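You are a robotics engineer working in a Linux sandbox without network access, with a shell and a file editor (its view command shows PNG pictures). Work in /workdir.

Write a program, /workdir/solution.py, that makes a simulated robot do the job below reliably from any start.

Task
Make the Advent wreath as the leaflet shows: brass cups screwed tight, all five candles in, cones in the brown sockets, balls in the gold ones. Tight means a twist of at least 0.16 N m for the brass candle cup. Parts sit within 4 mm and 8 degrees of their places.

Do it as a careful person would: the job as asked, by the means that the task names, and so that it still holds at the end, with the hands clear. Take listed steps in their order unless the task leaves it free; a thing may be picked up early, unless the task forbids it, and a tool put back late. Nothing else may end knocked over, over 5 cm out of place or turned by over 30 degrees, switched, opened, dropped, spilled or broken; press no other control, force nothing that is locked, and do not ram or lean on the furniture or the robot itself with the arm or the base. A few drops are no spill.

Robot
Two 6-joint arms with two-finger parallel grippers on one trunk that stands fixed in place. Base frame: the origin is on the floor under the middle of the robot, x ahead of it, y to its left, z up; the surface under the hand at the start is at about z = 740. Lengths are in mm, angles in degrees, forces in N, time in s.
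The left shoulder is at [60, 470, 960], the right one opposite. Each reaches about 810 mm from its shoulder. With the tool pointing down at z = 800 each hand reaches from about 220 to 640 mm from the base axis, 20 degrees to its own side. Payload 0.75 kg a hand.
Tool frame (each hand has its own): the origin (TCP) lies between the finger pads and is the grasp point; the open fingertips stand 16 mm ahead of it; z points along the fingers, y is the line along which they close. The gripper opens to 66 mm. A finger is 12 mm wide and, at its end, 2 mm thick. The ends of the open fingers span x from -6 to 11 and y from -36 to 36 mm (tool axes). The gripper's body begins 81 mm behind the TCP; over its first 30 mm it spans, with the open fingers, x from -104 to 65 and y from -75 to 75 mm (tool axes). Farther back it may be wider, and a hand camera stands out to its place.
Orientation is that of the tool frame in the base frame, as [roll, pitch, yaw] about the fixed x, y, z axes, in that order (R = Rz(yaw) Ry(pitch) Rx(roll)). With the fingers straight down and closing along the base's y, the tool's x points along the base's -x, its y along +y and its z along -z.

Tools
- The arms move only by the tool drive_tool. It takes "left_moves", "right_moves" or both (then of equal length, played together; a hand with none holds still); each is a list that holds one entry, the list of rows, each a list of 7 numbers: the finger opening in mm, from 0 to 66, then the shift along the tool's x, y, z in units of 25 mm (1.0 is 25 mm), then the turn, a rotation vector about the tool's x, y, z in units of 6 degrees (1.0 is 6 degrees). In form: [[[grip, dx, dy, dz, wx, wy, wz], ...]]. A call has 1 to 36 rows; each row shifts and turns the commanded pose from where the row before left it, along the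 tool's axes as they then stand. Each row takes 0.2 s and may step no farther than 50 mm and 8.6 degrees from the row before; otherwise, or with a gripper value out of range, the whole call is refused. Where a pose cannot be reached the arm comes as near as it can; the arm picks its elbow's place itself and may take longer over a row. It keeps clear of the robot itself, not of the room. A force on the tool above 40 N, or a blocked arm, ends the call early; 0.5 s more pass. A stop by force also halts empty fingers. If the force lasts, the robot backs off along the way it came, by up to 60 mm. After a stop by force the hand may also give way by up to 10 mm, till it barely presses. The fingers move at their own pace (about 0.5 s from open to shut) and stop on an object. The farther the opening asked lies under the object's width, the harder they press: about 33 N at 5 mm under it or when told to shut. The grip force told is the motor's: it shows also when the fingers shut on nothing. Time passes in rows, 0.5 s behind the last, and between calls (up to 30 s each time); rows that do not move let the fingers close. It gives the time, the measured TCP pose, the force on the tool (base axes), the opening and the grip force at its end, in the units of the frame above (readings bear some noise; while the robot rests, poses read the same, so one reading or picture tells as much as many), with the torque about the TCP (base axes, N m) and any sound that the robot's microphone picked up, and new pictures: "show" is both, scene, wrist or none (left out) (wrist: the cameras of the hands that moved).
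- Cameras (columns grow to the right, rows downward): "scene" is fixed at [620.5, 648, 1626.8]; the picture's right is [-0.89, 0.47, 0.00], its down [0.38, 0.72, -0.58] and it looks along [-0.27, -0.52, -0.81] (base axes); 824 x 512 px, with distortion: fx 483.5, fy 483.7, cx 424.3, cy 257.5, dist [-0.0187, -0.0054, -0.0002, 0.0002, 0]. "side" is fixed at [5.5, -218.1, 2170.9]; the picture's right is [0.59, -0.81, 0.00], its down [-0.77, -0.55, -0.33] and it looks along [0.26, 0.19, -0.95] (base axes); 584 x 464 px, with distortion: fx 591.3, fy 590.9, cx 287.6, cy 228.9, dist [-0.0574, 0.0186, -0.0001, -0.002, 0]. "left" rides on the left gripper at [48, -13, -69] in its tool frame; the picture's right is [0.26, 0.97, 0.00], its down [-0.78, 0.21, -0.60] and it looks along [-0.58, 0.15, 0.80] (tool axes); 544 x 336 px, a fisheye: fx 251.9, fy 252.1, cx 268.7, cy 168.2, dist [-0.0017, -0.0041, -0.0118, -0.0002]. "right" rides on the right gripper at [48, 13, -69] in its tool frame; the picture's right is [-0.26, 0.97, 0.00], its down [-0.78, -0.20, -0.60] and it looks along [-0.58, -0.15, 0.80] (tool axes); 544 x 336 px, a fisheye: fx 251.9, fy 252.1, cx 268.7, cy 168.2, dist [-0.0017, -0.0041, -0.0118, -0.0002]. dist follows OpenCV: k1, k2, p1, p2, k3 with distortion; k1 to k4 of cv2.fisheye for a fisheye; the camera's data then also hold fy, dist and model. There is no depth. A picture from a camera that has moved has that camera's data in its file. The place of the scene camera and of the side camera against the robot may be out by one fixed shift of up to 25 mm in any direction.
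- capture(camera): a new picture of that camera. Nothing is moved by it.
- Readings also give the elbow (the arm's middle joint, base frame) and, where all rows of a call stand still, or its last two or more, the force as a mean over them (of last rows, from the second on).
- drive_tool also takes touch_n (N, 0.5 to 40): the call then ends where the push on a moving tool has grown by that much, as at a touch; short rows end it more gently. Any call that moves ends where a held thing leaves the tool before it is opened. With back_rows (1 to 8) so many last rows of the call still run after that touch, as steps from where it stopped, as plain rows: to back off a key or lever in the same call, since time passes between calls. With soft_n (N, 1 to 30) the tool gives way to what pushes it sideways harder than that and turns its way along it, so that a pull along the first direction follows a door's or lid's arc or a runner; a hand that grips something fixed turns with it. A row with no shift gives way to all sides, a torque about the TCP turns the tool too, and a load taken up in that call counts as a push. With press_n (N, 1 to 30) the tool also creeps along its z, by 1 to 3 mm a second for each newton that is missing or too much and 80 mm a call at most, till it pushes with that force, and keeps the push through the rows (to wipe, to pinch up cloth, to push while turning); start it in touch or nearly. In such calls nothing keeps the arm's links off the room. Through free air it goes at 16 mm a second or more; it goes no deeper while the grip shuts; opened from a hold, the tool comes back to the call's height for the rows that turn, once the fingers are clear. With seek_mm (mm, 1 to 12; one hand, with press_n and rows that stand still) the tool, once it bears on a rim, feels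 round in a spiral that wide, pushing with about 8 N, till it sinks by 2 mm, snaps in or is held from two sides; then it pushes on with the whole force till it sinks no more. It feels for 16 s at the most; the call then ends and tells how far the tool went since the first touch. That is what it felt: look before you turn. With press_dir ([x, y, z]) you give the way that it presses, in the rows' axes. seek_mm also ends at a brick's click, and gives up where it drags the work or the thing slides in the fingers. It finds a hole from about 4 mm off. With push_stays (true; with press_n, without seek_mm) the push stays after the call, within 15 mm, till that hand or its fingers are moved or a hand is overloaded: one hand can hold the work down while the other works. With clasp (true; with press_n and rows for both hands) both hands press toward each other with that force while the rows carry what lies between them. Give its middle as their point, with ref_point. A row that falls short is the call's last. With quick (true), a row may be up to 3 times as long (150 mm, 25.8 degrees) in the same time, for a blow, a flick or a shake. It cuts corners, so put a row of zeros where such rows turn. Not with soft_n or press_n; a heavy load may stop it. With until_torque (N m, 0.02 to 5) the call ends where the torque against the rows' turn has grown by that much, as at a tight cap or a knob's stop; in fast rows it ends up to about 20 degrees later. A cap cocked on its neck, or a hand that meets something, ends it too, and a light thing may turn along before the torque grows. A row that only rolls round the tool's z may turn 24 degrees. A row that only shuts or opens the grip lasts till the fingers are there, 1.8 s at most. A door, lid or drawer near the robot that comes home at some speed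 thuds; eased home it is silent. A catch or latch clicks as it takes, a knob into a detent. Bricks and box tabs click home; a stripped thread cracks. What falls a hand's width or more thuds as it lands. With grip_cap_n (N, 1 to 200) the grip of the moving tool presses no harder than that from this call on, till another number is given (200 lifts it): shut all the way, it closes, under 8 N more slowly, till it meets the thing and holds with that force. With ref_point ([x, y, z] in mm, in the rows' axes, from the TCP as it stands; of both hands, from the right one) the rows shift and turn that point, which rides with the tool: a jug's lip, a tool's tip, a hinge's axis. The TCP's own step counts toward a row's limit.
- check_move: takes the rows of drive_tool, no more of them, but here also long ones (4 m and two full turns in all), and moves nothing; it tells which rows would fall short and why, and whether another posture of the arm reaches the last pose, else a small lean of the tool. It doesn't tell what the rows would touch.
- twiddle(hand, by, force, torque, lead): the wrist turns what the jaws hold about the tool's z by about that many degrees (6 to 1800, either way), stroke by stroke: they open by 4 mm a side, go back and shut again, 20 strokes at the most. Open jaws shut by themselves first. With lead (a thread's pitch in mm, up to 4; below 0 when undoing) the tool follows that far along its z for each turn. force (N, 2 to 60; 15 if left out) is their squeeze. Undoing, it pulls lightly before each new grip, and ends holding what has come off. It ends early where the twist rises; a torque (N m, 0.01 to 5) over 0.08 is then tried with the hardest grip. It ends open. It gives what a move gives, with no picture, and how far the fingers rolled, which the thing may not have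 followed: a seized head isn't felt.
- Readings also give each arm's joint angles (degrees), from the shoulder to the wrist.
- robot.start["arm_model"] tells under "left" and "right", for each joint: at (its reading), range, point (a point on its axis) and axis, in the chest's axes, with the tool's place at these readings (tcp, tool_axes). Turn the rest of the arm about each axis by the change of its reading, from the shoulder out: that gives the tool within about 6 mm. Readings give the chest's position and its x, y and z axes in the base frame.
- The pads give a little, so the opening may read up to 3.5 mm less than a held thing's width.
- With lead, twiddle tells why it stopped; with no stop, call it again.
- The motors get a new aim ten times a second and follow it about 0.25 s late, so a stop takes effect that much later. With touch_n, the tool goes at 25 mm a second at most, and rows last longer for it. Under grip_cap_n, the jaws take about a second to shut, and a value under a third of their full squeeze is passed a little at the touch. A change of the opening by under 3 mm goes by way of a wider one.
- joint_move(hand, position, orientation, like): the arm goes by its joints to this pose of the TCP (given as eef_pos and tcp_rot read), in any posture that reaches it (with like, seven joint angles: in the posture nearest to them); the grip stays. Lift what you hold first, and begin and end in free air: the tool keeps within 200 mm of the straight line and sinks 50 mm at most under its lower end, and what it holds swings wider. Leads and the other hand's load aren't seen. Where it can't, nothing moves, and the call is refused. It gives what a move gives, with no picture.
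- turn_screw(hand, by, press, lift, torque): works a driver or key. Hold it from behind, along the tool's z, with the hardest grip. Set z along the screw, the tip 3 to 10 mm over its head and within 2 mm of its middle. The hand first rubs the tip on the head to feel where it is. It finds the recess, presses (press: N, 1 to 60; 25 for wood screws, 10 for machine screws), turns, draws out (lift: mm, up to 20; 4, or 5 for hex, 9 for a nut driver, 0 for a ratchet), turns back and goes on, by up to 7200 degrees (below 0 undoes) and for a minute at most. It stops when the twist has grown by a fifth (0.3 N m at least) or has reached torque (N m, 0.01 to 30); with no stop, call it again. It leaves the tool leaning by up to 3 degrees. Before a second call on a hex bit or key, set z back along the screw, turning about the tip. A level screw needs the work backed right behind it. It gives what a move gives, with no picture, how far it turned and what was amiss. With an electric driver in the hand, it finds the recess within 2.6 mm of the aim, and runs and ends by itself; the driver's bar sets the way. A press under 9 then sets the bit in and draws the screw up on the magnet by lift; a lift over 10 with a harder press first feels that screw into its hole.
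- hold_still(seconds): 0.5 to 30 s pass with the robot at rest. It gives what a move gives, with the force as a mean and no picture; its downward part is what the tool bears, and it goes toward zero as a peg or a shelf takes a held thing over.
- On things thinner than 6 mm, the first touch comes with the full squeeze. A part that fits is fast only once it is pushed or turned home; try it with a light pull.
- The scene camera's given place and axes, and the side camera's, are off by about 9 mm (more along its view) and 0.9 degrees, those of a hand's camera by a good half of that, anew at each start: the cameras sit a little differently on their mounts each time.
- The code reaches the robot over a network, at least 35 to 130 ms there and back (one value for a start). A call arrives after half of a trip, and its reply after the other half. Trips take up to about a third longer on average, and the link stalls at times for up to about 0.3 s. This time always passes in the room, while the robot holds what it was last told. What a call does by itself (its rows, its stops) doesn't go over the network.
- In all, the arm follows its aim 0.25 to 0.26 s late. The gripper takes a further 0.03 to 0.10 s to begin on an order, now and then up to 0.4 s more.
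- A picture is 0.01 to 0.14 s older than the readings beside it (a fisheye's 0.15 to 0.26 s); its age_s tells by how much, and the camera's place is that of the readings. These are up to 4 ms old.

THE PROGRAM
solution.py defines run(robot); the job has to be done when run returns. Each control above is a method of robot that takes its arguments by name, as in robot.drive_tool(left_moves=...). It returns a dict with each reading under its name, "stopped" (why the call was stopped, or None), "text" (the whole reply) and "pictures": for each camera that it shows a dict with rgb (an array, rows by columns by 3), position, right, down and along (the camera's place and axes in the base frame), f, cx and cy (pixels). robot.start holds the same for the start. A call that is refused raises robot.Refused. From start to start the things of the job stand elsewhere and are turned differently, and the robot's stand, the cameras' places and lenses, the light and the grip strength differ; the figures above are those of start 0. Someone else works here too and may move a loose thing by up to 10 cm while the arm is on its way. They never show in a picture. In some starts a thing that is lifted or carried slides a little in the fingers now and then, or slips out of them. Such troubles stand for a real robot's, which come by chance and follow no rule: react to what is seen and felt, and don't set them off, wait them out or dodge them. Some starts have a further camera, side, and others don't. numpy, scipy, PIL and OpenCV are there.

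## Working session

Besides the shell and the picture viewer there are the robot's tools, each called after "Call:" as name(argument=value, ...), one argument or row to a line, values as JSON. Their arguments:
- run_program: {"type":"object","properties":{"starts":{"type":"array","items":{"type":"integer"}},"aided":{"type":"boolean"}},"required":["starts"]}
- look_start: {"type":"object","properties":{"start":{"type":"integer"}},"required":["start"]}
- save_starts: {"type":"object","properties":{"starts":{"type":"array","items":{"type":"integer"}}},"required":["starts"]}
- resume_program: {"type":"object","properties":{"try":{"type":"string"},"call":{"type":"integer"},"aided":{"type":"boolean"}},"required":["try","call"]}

Start 0 reads:
t: 0.0
left_eef_pos: [366.0, 202.9, 1046.5]
left_tcp_rot: [179.2, -0.9, 179.9]
left_ft_force: [-0.5, -0.3, -0.2]
left_wrist_torque: [0.01, -0.03, -0.02]
left_grip_width: 66.1
left_gripper_force: 0.1
left_joint angles: [41.1, 9.9, 0.0, 79.9, 0.0, 91.4, 41.0]
left_elbow: [143.3, 395.8, 1246.6]
right_eef_pos: [320.4, -149.2, 1034.7]
right_tcp_rot: [-179.1, -0.7, -179.8]
right_ft_force: [-0.4, 0.0, -0.2]
right_wrist_torque: [-0.02, 0.0, 0.01]
right_grip_width: 66.1
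right_gripper_force: 0.0
right_joint angles: [51.0, 11.3, 0.0, 80.2, 0.0, 89.7, 50.7]
right_elbow: [137.4, -377.5, 1239.1]
chest position: [0.2, 0.0, 960.0]
chest axes: [[1.0, -0.0002, 0.0], [0.0002, 1.0, 0.0], [0.0, 0.0, 1.0]]
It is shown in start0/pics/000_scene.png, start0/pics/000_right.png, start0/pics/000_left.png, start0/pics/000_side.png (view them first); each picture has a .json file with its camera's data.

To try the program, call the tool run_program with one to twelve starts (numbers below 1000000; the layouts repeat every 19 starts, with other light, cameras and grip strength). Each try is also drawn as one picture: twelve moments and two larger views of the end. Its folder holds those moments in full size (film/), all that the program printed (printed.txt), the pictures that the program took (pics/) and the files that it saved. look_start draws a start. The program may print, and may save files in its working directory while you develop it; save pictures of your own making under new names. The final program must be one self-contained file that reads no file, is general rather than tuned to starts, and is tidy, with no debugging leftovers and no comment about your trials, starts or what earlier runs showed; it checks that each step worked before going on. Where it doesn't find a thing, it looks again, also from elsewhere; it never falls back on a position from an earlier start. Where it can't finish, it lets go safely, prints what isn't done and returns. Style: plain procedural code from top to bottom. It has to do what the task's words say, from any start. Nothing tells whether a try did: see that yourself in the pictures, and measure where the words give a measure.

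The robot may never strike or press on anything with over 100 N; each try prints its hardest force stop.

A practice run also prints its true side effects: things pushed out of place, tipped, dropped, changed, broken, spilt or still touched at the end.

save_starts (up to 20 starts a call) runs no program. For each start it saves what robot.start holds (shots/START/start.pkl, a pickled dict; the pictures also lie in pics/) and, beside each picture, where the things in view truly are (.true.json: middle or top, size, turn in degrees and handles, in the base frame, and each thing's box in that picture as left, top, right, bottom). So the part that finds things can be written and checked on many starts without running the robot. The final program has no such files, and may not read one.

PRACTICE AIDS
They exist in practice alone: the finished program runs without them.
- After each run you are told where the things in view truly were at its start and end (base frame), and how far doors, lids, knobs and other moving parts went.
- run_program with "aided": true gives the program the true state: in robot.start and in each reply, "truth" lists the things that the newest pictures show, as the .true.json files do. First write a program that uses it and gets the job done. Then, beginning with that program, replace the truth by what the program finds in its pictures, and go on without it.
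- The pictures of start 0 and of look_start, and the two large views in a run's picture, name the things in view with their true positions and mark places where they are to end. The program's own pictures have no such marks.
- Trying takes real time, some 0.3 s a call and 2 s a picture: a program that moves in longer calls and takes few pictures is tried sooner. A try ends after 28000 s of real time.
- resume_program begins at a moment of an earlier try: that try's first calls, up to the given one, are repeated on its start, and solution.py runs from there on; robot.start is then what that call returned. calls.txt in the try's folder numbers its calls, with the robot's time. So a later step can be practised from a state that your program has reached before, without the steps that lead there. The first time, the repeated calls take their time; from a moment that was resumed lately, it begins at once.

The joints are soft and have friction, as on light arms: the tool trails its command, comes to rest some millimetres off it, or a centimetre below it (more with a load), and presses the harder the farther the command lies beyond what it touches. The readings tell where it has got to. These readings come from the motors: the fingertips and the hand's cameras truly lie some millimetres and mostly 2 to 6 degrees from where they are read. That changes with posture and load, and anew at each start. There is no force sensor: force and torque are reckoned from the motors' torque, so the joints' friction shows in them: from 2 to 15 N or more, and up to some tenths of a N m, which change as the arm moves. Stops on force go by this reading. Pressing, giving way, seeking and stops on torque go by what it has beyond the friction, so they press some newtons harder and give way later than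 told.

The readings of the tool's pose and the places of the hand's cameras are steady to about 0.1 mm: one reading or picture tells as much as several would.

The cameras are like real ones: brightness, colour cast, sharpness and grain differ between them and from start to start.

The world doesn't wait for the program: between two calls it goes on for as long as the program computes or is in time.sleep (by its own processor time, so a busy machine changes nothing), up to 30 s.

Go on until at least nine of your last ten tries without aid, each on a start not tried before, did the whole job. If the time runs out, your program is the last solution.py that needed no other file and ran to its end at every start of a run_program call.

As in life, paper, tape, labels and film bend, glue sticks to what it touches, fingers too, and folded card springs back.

```bash
cd /workdir; ls -laR . | head -60; nproc; free -g; python3 -c "import cv2, numpy, scipy; print(cv2.__version__, numpy.__version__, scipy.__version__)"
```

```text
.:
total 16
drwxr-xr-x  4 agent agent 4096 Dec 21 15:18 .
drwxr-xr-x 22 root  root  4096 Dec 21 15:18 ..
drwxr-xr-x  2 agent agent 4096 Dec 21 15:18 pics
drwxr-xr-x  3 agent agent 4096 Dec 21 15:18 start0

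./pics:
total 8
drwxr-xr-x 2 agent agent 4096 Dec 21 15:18 .
drwxr-xr-x 4 agent agent 4096 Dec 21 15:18 ..

./start0:
total 12
drwxr-xr-x 3 agent agent 4096 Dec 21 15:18 .
drwxr-xr-x 4 agent agent 4096 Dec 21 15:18 ..
drwxr-xr-x 2 agent agent 4096 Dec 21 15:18 pics

./start0/pics:
total 1408
drwxr-xr-x 2 agent agent   4096 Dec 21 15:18 .
drwxr-xr-x 3 agent agent   4096 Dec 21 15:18 ..
-rw-r--r-- 1 agent agent    273 Jan  1  1970 000_left.json
-rw-r--r-- 1 agent agent 256553 Jan  1  1970 000_left.png
-rw-r--r-- 1 agent agent    277 Jan  1  1970 000_right.json
-rw-r--r-- 1 agent agent 243172 Jan  1  1970 000_right.png
-rw-r--r-- 1 agent agent    276 Jan  1  1970 000_scene.json
-rw-r--r-- 1 agent agent 544617 Jan  1  1970 000_scene.png
-rw-r--r-- 1 agent agent    274 Jan  1  1970 000_side.json
-rw-r--r-- 1 agent agent 367591 Jan  1  1970 000_side.png
2
               total        used        free      shared  buff/cache   available
Mem:               3           0           3           0           0           3
Swap:              0           0           0
4.12.0 2.3.5 1.16.1
```

View /workdir/start0/pics/000_scene.png

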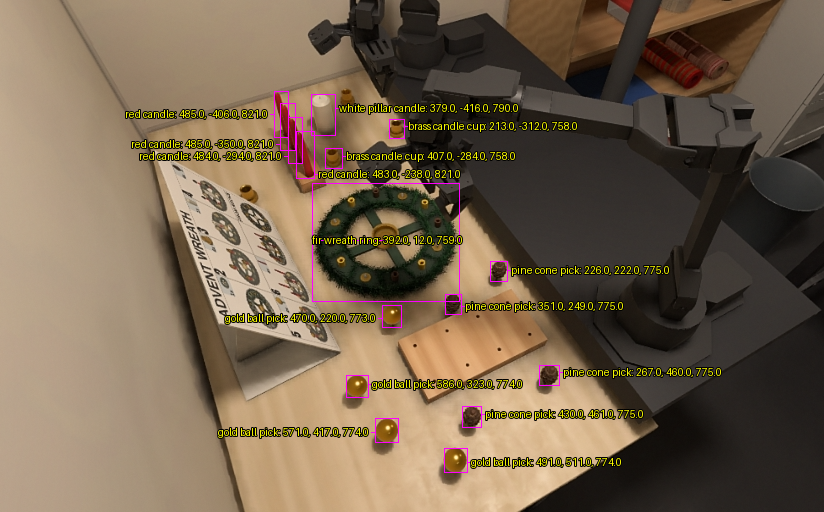

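View /workdir/start0/pics/000_right.png

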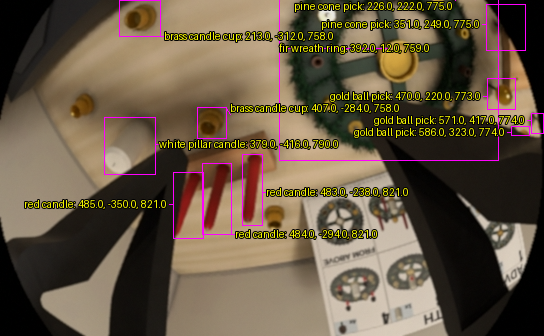

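View /workdir/start0/pics/000_left.png

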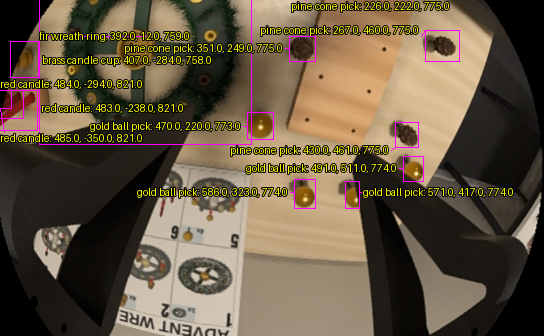

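View /workdir/start0/pics/000_side.png

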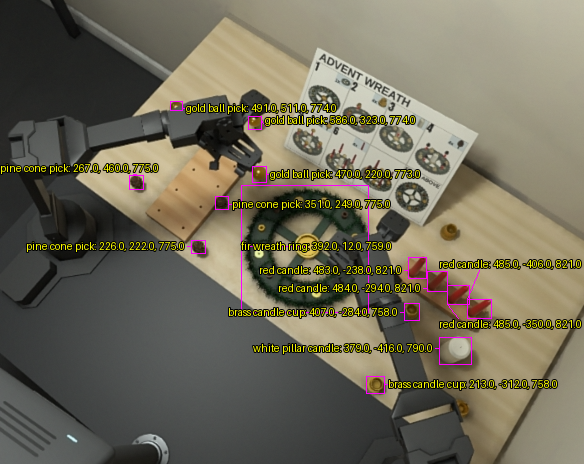

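Call:
save_starts(
  starts=[0,1,2,3,4,5,6,7,8,9,10,11,12,13,14,15,16,17,18],
)

```text
shots/0: start.pkl, pics/000_scene.true.json, pics/000_right.true.json, pics/000_left.true.json, pics/000_side.true.json
shots/1: start.pkl, pics/000_scene.true.json, pics/000_right.true.json, pics/000_left.true.json, pics/000_side.true.json
shots/2: start.pkl, pics/000_scene.true.json, pics/000_right.true.json, pics/000_left.true.json, pics/000_side.true.json
shots/3: start.pkl, pics/000_scene.true.json, pics/000_right.true.json, pics/000_left.true.json, pics/000_side.true.json
shots/4: start.pkl, pics/000_scene.true.json, pics/000_right.true.json, pics/000_left.true.json, pics/000_side.true.json
shots/5: start.pkl, pics/000_scene.true.json, pics/000_right.true.json, pics/000_left.true.json, pics/000_side.true.json
shots/6: start.pkl, pics/000_scene.true.json, pics/000_right.true.json, pics/000_left.true.json, pics/000_side.true.json
shots/7: start.pkl, pics/000_scene.true.json, pics/000_right.true.json, pics/000_left.true.json, pics/000_side.true.json
shots/8: start.pkl, pics/000_scene.true.json, pics/000_right.true.json, pics/000_left.true.json, pics/000_side.true.json
shots/9: start.pkl, pics/000_scene.true.json, pics/000_right.true.json, pics/000_left.true.json, pics/000_side.true.json
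shots/10: start.pkl, pics/000_scene.true.json, pics/000_right.true.json, pics/000_left.true.json, pics/000_side.true.json
shots/11: start.pkl, pics/000_scene.true.json, pics/000_right.true.json, pics/000_left.true.json, pics/000_side.true.json
shots/12: start.pkl, pics/000_scene.true.json, pics/000_right.true.json, pics/000_left.true.json, pics/000_side.true.json
shots/13: start.pkl, pics/000_scene.true.json, pics/000_right.true.json, pics/000_left.true.json, pics/000_side.true.json
shots/14: start.pkl, pics/000_scene.true.json, pics/000_right.true.json, pics/000_left.true.json, pics/000_side.true.json
shots/15: start.pkl, pics/000_scene.true.json, pics/000_right.true.json, pics/000_left.true.json, pics/000_side.true.json
shots/16: start.pkl, pics/000_scene.true.json, pics/000_right.true.json, pics/000_left.true.json, pics/000_side.true.json
shots/17: start.pkl, pics/000_scene.true.json, pics/000_right.true.json, pics/000_left.true.json, pics/000_side.true.json
shots/18: start.pkl, pics/000_scene.true.json, pics/000_right.true.json, pics/000_left.true.json, pics/000_side.true.json
```

```bash
cd /workdir; cat start0/pics/*.json; ls -R shots | head -40
```

```text
{"position": [319.0, 189.2, 1116.4], "right": [-0.256, 0.9665, 0.0185], "down": [0.7851, 0.1967, 0.5874], "along": [0.564, 0.1649, -0.8092], "f": 251.9, "cx": 268.7, "cy": 168.2, "fy": 252.1, "dist": [-0.0017, -0.0041, -0.0118, -0.0002], "model": "fisheye", "age_s": 0.179}{"position": [273.9, -135.2, 1105.1], "right": [0.2502, 0.968, -0.0182], "down": [0.7841, -0.1916, 0.5902], "along": [0.5679, -0.1619, -0.8071], "f": 251.9, "cx": 268.7, "cy": 168.2, "fy": 252.1, "dist": [-0.0017, -0.0041, -0.0118, -0.0002], "model": "fisheye", "age_s": 0.212}{"position": [620.5, 648.0, 1626.8], "right": [-0.8851, 0.4654, 0.0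], "down": [0.3782, 0.7193, -0.5827], "along": [-0.2712, -0.5157, -0.8127], "f": 483.5, "cx": 424.3, "cy": 257.5, "fy": 483.7, "dist": [-0.0187, -0.0054, -0.0002, 0.0002, 0], "model": "radial", "age_s": 0.088}{"position": [5.5, -218.1, 2170.9], "right": [0.5857, -0.8105, 0.0], "down": [-0.7662, -0.5537, -0.3259], "along": [0.2642, 0.1909, -0.9454], "f": 591.3, "cx": 287.6, "cy": 228.9, "fy": 590.9, "dist": [-0.0574, 0.0186, -0.0001, -0.002, 0], "model": "radial", "age_s": 0.036}shots:
0
1
10
11
12
13
14
15
16
17
18
2
3
4
5
6
7
8
9

shots/0:
pics
start.pkl

shots/0/pics:
000_left.json
000_left.png
000_left.true.json
000_right.json
000_right.png
000_right.true.json
000_scene.json
000_scene.png
000_scene.true.json
000_side.json
000_side.png
000_side.true.json

shots/1:
```

```bash
cd /workdir; python3 -c "
import pickle, json
s=pickle.load(open('shots/0/start.pkl','rb'))
for k,v in s.items():
    if k=='pictures':
        for c,p in v.items(): print(c,{a:(b.shape if a=='rgb' else b) for a,b in p.items()})
    else: print(k, ':', v)
"; cat shots/0/pics/000_scene.true.json; ls shots/*/pics/000_side.png
```

```text
stopped : None
text : t: 0.0
left_eef_pos: [366.0, 202.9, 1046.5]
left_tcp_rot: [179.2, -0.9, 179.9]
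left_ft_force: [-0.5, -0.3, -0.2]
left_wrist_torque: [0.01, -0.03, -0.02]
left_grip_width: 66.1
left_gripper_force: 0.1
left_joint angles: [41.1, 9.9, 0.0, 79.9, 0.0, 91.4, 41.0]
left_elbow: [143.3, 395.8, 1246.6]
right_eef_pos: [320.4, -149.2, 1034.7]
right_tcp_rot: [-179.1, -0.7, -179.8]
right_ft_force: [-0.4, 0.0, -0.2]
right_wrist_torque: [-0.02, 0.0, 0.01]
right_grip_width: 66.1
right_gripper_force: 0.0
right_joint angles: [51.0, 11.3, 0.0, 80.2, 0.0, 89.7, 50.7]
right_elbow: [137.4, -377.5, 1239.1]
chest position: [0.2, 0.0, 960.0]
chest axes: [[1.0, -0.0002, 0.0], [0.0002, 1.0, 0.0], [0.0, 0.0, 1.0]]
t : 0.0
left_eef_pos : [366.0, 202.9, 1046.5]
left_tcp_rot : [179.2, -0.9, 179.9]
left_ft_force : [-0.5, -0.3, -0.2]
left_wrist_torque : [0.01, -0.03, -0.02]
left_grip_width : 66.1
left_gripper_force : 0.1
left_joint angles : [41.1, 9.9, 0.0, 79.9, 0.0, 91.4, 41.0]
left_elbow : [143.3, 395.8, 1246.6]
right_eef_pos : [320.4, -149.2, 1034.7]
right_tcp_rot : [-179.1, -0.7, -179.8]
right_ft_force : [-0.4, 0.0, -0.2]
right_wrist_torque : [-0.02, 0.0, 0.01]
right_grip_width : 66.1
right_gripper_force : 0.0
right_joint angles : [51.0, 11.3, 0.0, 80.2, 0.0, 89.7, 50.7]
right_elbow : [137.4, -377.5, 1239.1]
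chest position : [0.2, 0.0, 960.0]
chest axes : [[1.0, -0.0002, 0.0], [0.0002, 1.0, 0.0], [0.0, 0.0, 1.0]]
scene {'position': array([ 620.5,  648. , 1626.8]), 'right': array([-0.8851,  0.4654,  0.    ]), 'down': array([ 0.3782,  0.7193, -0.5827]), 'along': array([-0.2712, -0.5157, -0.8127]), 'f': 483.5, 'cx': 424.3, 'cy': 257.5, 'fy': 483.7, 'dist': array([-0.0187, -0.0054, -0.0002,  0.0002,  0.    ]), 'model': 'radial', 'age_s': 0.088, 'rgb': (512, 824, 3)}
right {'position': array([ 273.9, -135.2, 1105.1]), 'right': array([ 0.2502,  0.968 , -0.0182]), 'down': array([ 0.7841, -0.1916,  0.5902]), 'along': array([ 0.5679, -0.1619, -0.8071]), 'f': 251.9, 'cx': 268.7, 'cy': 168.2, 'fy': 252.1, 'dist': array([-0.0017, -0.0041, -0.0118, -0.0002]), 'model': 'fisheye', 'age_s': 0.212, 'rgb': (336, 544, 3)}
left {'position': array([ 319. ,  189.2, 1116.4]), 'right': array([-0.256 ,  0.9665,  0.0185]), 'down': array([0.7851, 0.1967, 0.5874]), 'along': array([ 0.564 ,  0.1649, -0.8092]), 'f': 251.9, 'cx': 268.7, 'cy': 168.2, 'fy': 252.1, 'dist': array([-0.0017, -0.0041, -0.0118, -0.0002]), 'model': 'fisheye', 'age_s': 0.179, 'rgb': (336, 544, 3)}
side {'position': array([   5.5, -218.1, 2170.9]), 'right': array([ 0.5857, -0.8105,  0.    ]), 'down': array([-0.7662, -0.5537, -0.3259]), 'along': array([ 0.2642,  0.1909, -0.9454]), 'f': 591.3, 'cx': 287.6, 'cy': 228.9, 'fy': 590.9, 'dist': array([-0.0574,  0.0186, -0.0001, -0.002 ,  0.    ]), 'model': 'radial', 'age_s': 0.036, 'rgb': (464, 584, 3)}
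arm_model : {'left': {'at': [41.15, 9.91, 0.0, 79.86, -0.01, 91.44, 41.01], 'range': [[-175.0, 175.0], [-104.0, 70.0], [0.0, 0.0], [2.0, 178.0], [-175.0, 175.0], [-105.0, 126.0], [-175.0, 175.0]], 'point': [[60.0, 470.0, -48.0], [60.0, 470.0, 0.0], [60.0, 470.0, 0.0], [143.1, 397.4, 285.3], [293.7, 265.8, 286.1], [369.0, 200.0, 286.5], [367.3, 201.5, 181.7]], 'axis': [[0.0, 0.0, -1.0], [0.658, 0.753, 0.0], [0.0, 0.0, 0.0], [0.658, 0.753, 0.0], [-0.753, 0.658, -0.004], [0.658, 0.753, 0.0001], [0.0159, -0.0141, 0.9998]], 'slides': [False, False, False, False, False, False, False], 'tcp': [365.9, 202.8, 86.8], 'tool_axes': [[-0.9999, 0.0014, 0.0151], [0.0016, 0.9999, 0.014], [-0.0151, 0.0141, -0.9998]]}, 'right': {'at': [50.97, 11.35, 0.0, 80.17, -0.05, 89.66, 50.66], 'range': [[-175.0, 175.0], [-104.0, 70.0], [0.0, 0.0], [2.0, 178.0], [-175.0, 175.0], [-105.0, 126.0], [-175.0, 175.0]], 'point': [[60.0, -470.0, -48.1], [60.0, -470.0, 0.0], [60.0, -470.0, 0.0], [133.9, -378.8, 282.4], [259.9, -223.5, 277.1], [322.8, -145.8, 274.5], [321.5, -147.6, 169.8]], 'axis': [[0.0, 0.0, 1.0], [-0.7768, 0.6298, 0.0], [0.0, 0.0, 0.0], [-0.7768, 0.6298, 0.0], [0.6295, 0.7765, -0.0265], [-0.7768, 0.6297, -0.0009], [-0.0123, -0.0165, -0.9998]], 'slides': [False, False, False, False, False, False, False], 'tcp': [320.4, -149.1, 74.8], 'tool_axes': [[-0.9999, -0.0045, 0.0115], [-0.0047, 0.9999, -0.0164], [-0.0115, -0.0165, -0.9998]]}}
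{"time_s": 0.0, "things": [{"name": "fir wreath ring", "centre": [392.0, 12.0, 759.0], "size": [316.0, 316.0, 38.0], "yaw": -179.0, "tilt": 0, "foot_top_z": [740.0, 778.0], "box": [312, 183, 459, 301]}, {"name": "red candle", "centre": [483.0, -238.0, 821.0], "size": [21.0, 21.0, 150.0], "yaw": -89.0, "tilt": 0, "foot_top_z": [746.0, 896.0], "box": [296, 131, 314, 178]}, {"name": "pine cone pick", "centre": [226.0, 222.0, 775.0], "size": [34.0, 34.0, 70.0], "yaw": 143.0, "tilt": 1, "foot_top_z": [739.0, 811.0], "box": [490, 261, 507, 281]}, {"name": "gold ball pick", "centre": [571.0, 417.0, 774.0], "size": [38.0, 38.0, 67.0], "yaw": 174.0, "tilt": 2, "foot_top_z": [739.0, 808.0], "box": [375, 418, 398, 442]}, {"name": "red candle", "centre": [484.0, -294.0, 821.0], "size": [21.0, 21.0, 150.0], "yaw": -89.0, "tilt": 0, "foot_top_z": [746.0, 896.0], "box": [288, 117, 302, 163]}, {"name": "pine cone pick", "centre": [267.0, 460.0, 775.0], "size": [34.0, 34.0, 70.0], "yaw": 140.0, "tilt": 0, "foot_top_z": [740.0, 810.0], "box": [539, 365, 559, 385]}, {"name": "gold ball pick", "centre": [470.0, 220.0, 773.0], "size": [38.0, 38.0, 67.0], "yaw": 137.0, "tilt": 0, "foot_top_z": [740.0, 807.0], "box": [382, 305, 401, 327]}, {"name": "red candle", "centre": [485.0, -350.0, 821.0], "size": [21.0, 21.0, 150.0], "yaw": -89.0, "tilt": 0, "foot_top_z": [746.0, 896.0], "box": [280, 103, 295, 150]}, {"name": "pine cone pick", "centre": [430.0, 461.0, 775.0], "size": [34.0, 34.0, 70.0], "yaw": 76.0, "tilt": 1, "foot_top_z": [740.0, 811.0], "box": [462, 406, 481, 427]}, {"name": "gold ball pick", "centre": [491.0, 511.0, 774.0], "size": [38.0, 38.0, 67.0], "yaw": 16.0, "tilt": 2, "foot_top_z": [739.0, 808.0], "box": [444, 448, 467, 472]}, {"name": "red candle", "centre": [485.0, -406.0,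 821.0], "size": [21.0, 21.0, 150.0], "yaw": -89.0, "tilt": 0, "foot_top_z": [746.0, 896.0], "box": [274, 91, 288, 137]}, {"name": "pine cone pick", "centre": [351.0, 249.0, 775.0], "size": [34.0, 34.0, 70.0], "yaw": -166.0, "tilt": 1, "foot_top_z": [740.0, 811.0], "box": [445, 294, 461, 314]}, {"name": "gold ball pick", "centre": [586.0, 323.0, 774.0], "size": [38.0, 38.0, 67.0], "yaw": 10.0, "tilt": 1, "foot_top_z": [739.0, 808.0], "box": [346, 375, 368, 397]}, {"name": "white pillar candle", "centre": [379.0, -416.0, 790.0], "size": [50.0, 50.0, 100.0], "yaw": 177.0, "tilt": 0, "foot_top_z": [740.0, 840.0], "box": [311, 94, 335, 135]}, {"name": "brass candle cup", "centre": [407.0, -284.0, 758.0], "size": [40.0, 40.0, 36.0], "yaw": 174.0, "tilt": 0, "foot_top_z": [740.0, 776.0], "box": [325, 148, 342, 168]}, {"name": "brass candle cup", "centre": [213.0, -312.0, 758.0], "size": [40.0, 40.0, 36.0], "yaw": 160.0, "tilt": 0, "foot_top_z": [740.0, 776.0], "box": [389, 119, 404, 138]}]}shots/0/pics/000_side.png
shots/1/pics/000_side.png
shots/10/pics/000_side.png
shots/11/pics/000_side.png
shots/12/pics/000_side.png
shots/13/pics/000_side.png
shots/14/pics/000_side.png
shots/15/pics/000_side.png
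shots/16/pics/000_side.png
shots/17/pics/000_side.png
shots/18/pics/000_side.png
shots/2/pics/000_side.png
shots/3/pics/000_side.png
shots/4/pics/000_side.png
shots/5/pics/000_side.png
shots/6/pics/000_side.png
shots/7/pics/000_side.png
shots/8/pics/000_side.png
shots/9/pics/000_side.png
```

View /workdir/shots/0/pics/000_scene.png

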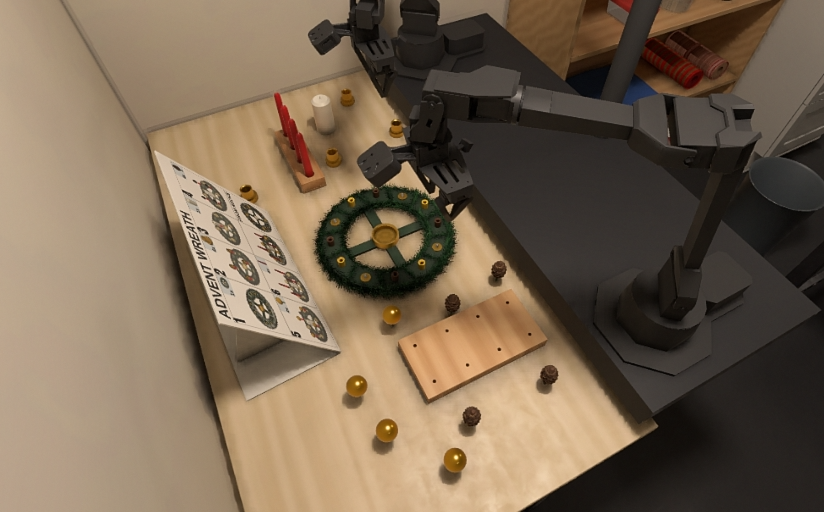

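```bash
cd /workdir; mkdir -p v; cat > mont.py <<'E'
import sys, cv2, numpy as np
def mont(files, out, cols, scale=1.0, labels=None):
    ims=[cv2.imread(f) if isinstance(f,str) else f for f in files]
    ims=[cv2.resize(i,None,fx=scale,fy=scale,interpolation=cv2.INTER_CUBIC if scale>1 else cv2.INTER_AREA) for i in ims]
    h=max(i.shape[0] for i in ims); w=max(i.shape[1] for i in ims)
    rows=(len(ims)+cols-1)//cols
    M=np.zeros((rows*h,cols*w,3),np.uint8)
    for k,i in enumerate(ims):
        i=i.copy()
        t=labels[k] if labels else (files[k][-34:] if isinstance(files[k],str) else str(k))
        cv2.putText(i,t,(3,14),cv2.FONT_HERSHEY_SIMPLEX,0.45,(0,255,255),1)
        M[(k//cols)*h:(k//cols)*h+i.shape[0],(k%cols)*w:(k%cols)*w+i.shape[1]]=i
    cv2.imwrite(out,M)
if __name__=='__main__':
    mont(sys.argv[4:],sys.argv[1],int(sys.argv[2]),float(sys.argv[3]))
E
python3 mont.py v/m1.png 2 1 shots/{1,2,3,4,5,6}/pics/000_scene.png
python3 mont.py v/m2.png 3 1 shots/{1,2,3,4,5,6}/pics/000_side.png
python3 -c "
import cv2
i=cv2.imread('shots/0/pics/000_scene.png'); cv2.imwrite('v/z.png',cv2.resize(i[80:490,150:580],None,fx=3,fy=3,interpolation=cv2.INTER_CUBIC))
i=cv2.imread('shots/0/pics/000_side.png'); cv2.imwrite('v/z2.png',cv2.resize(i[40:330,230:490],None,fx=4,fy=4,interpolation=cv2.INTER_CUBIC))
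"
```

```text
(no output)
```

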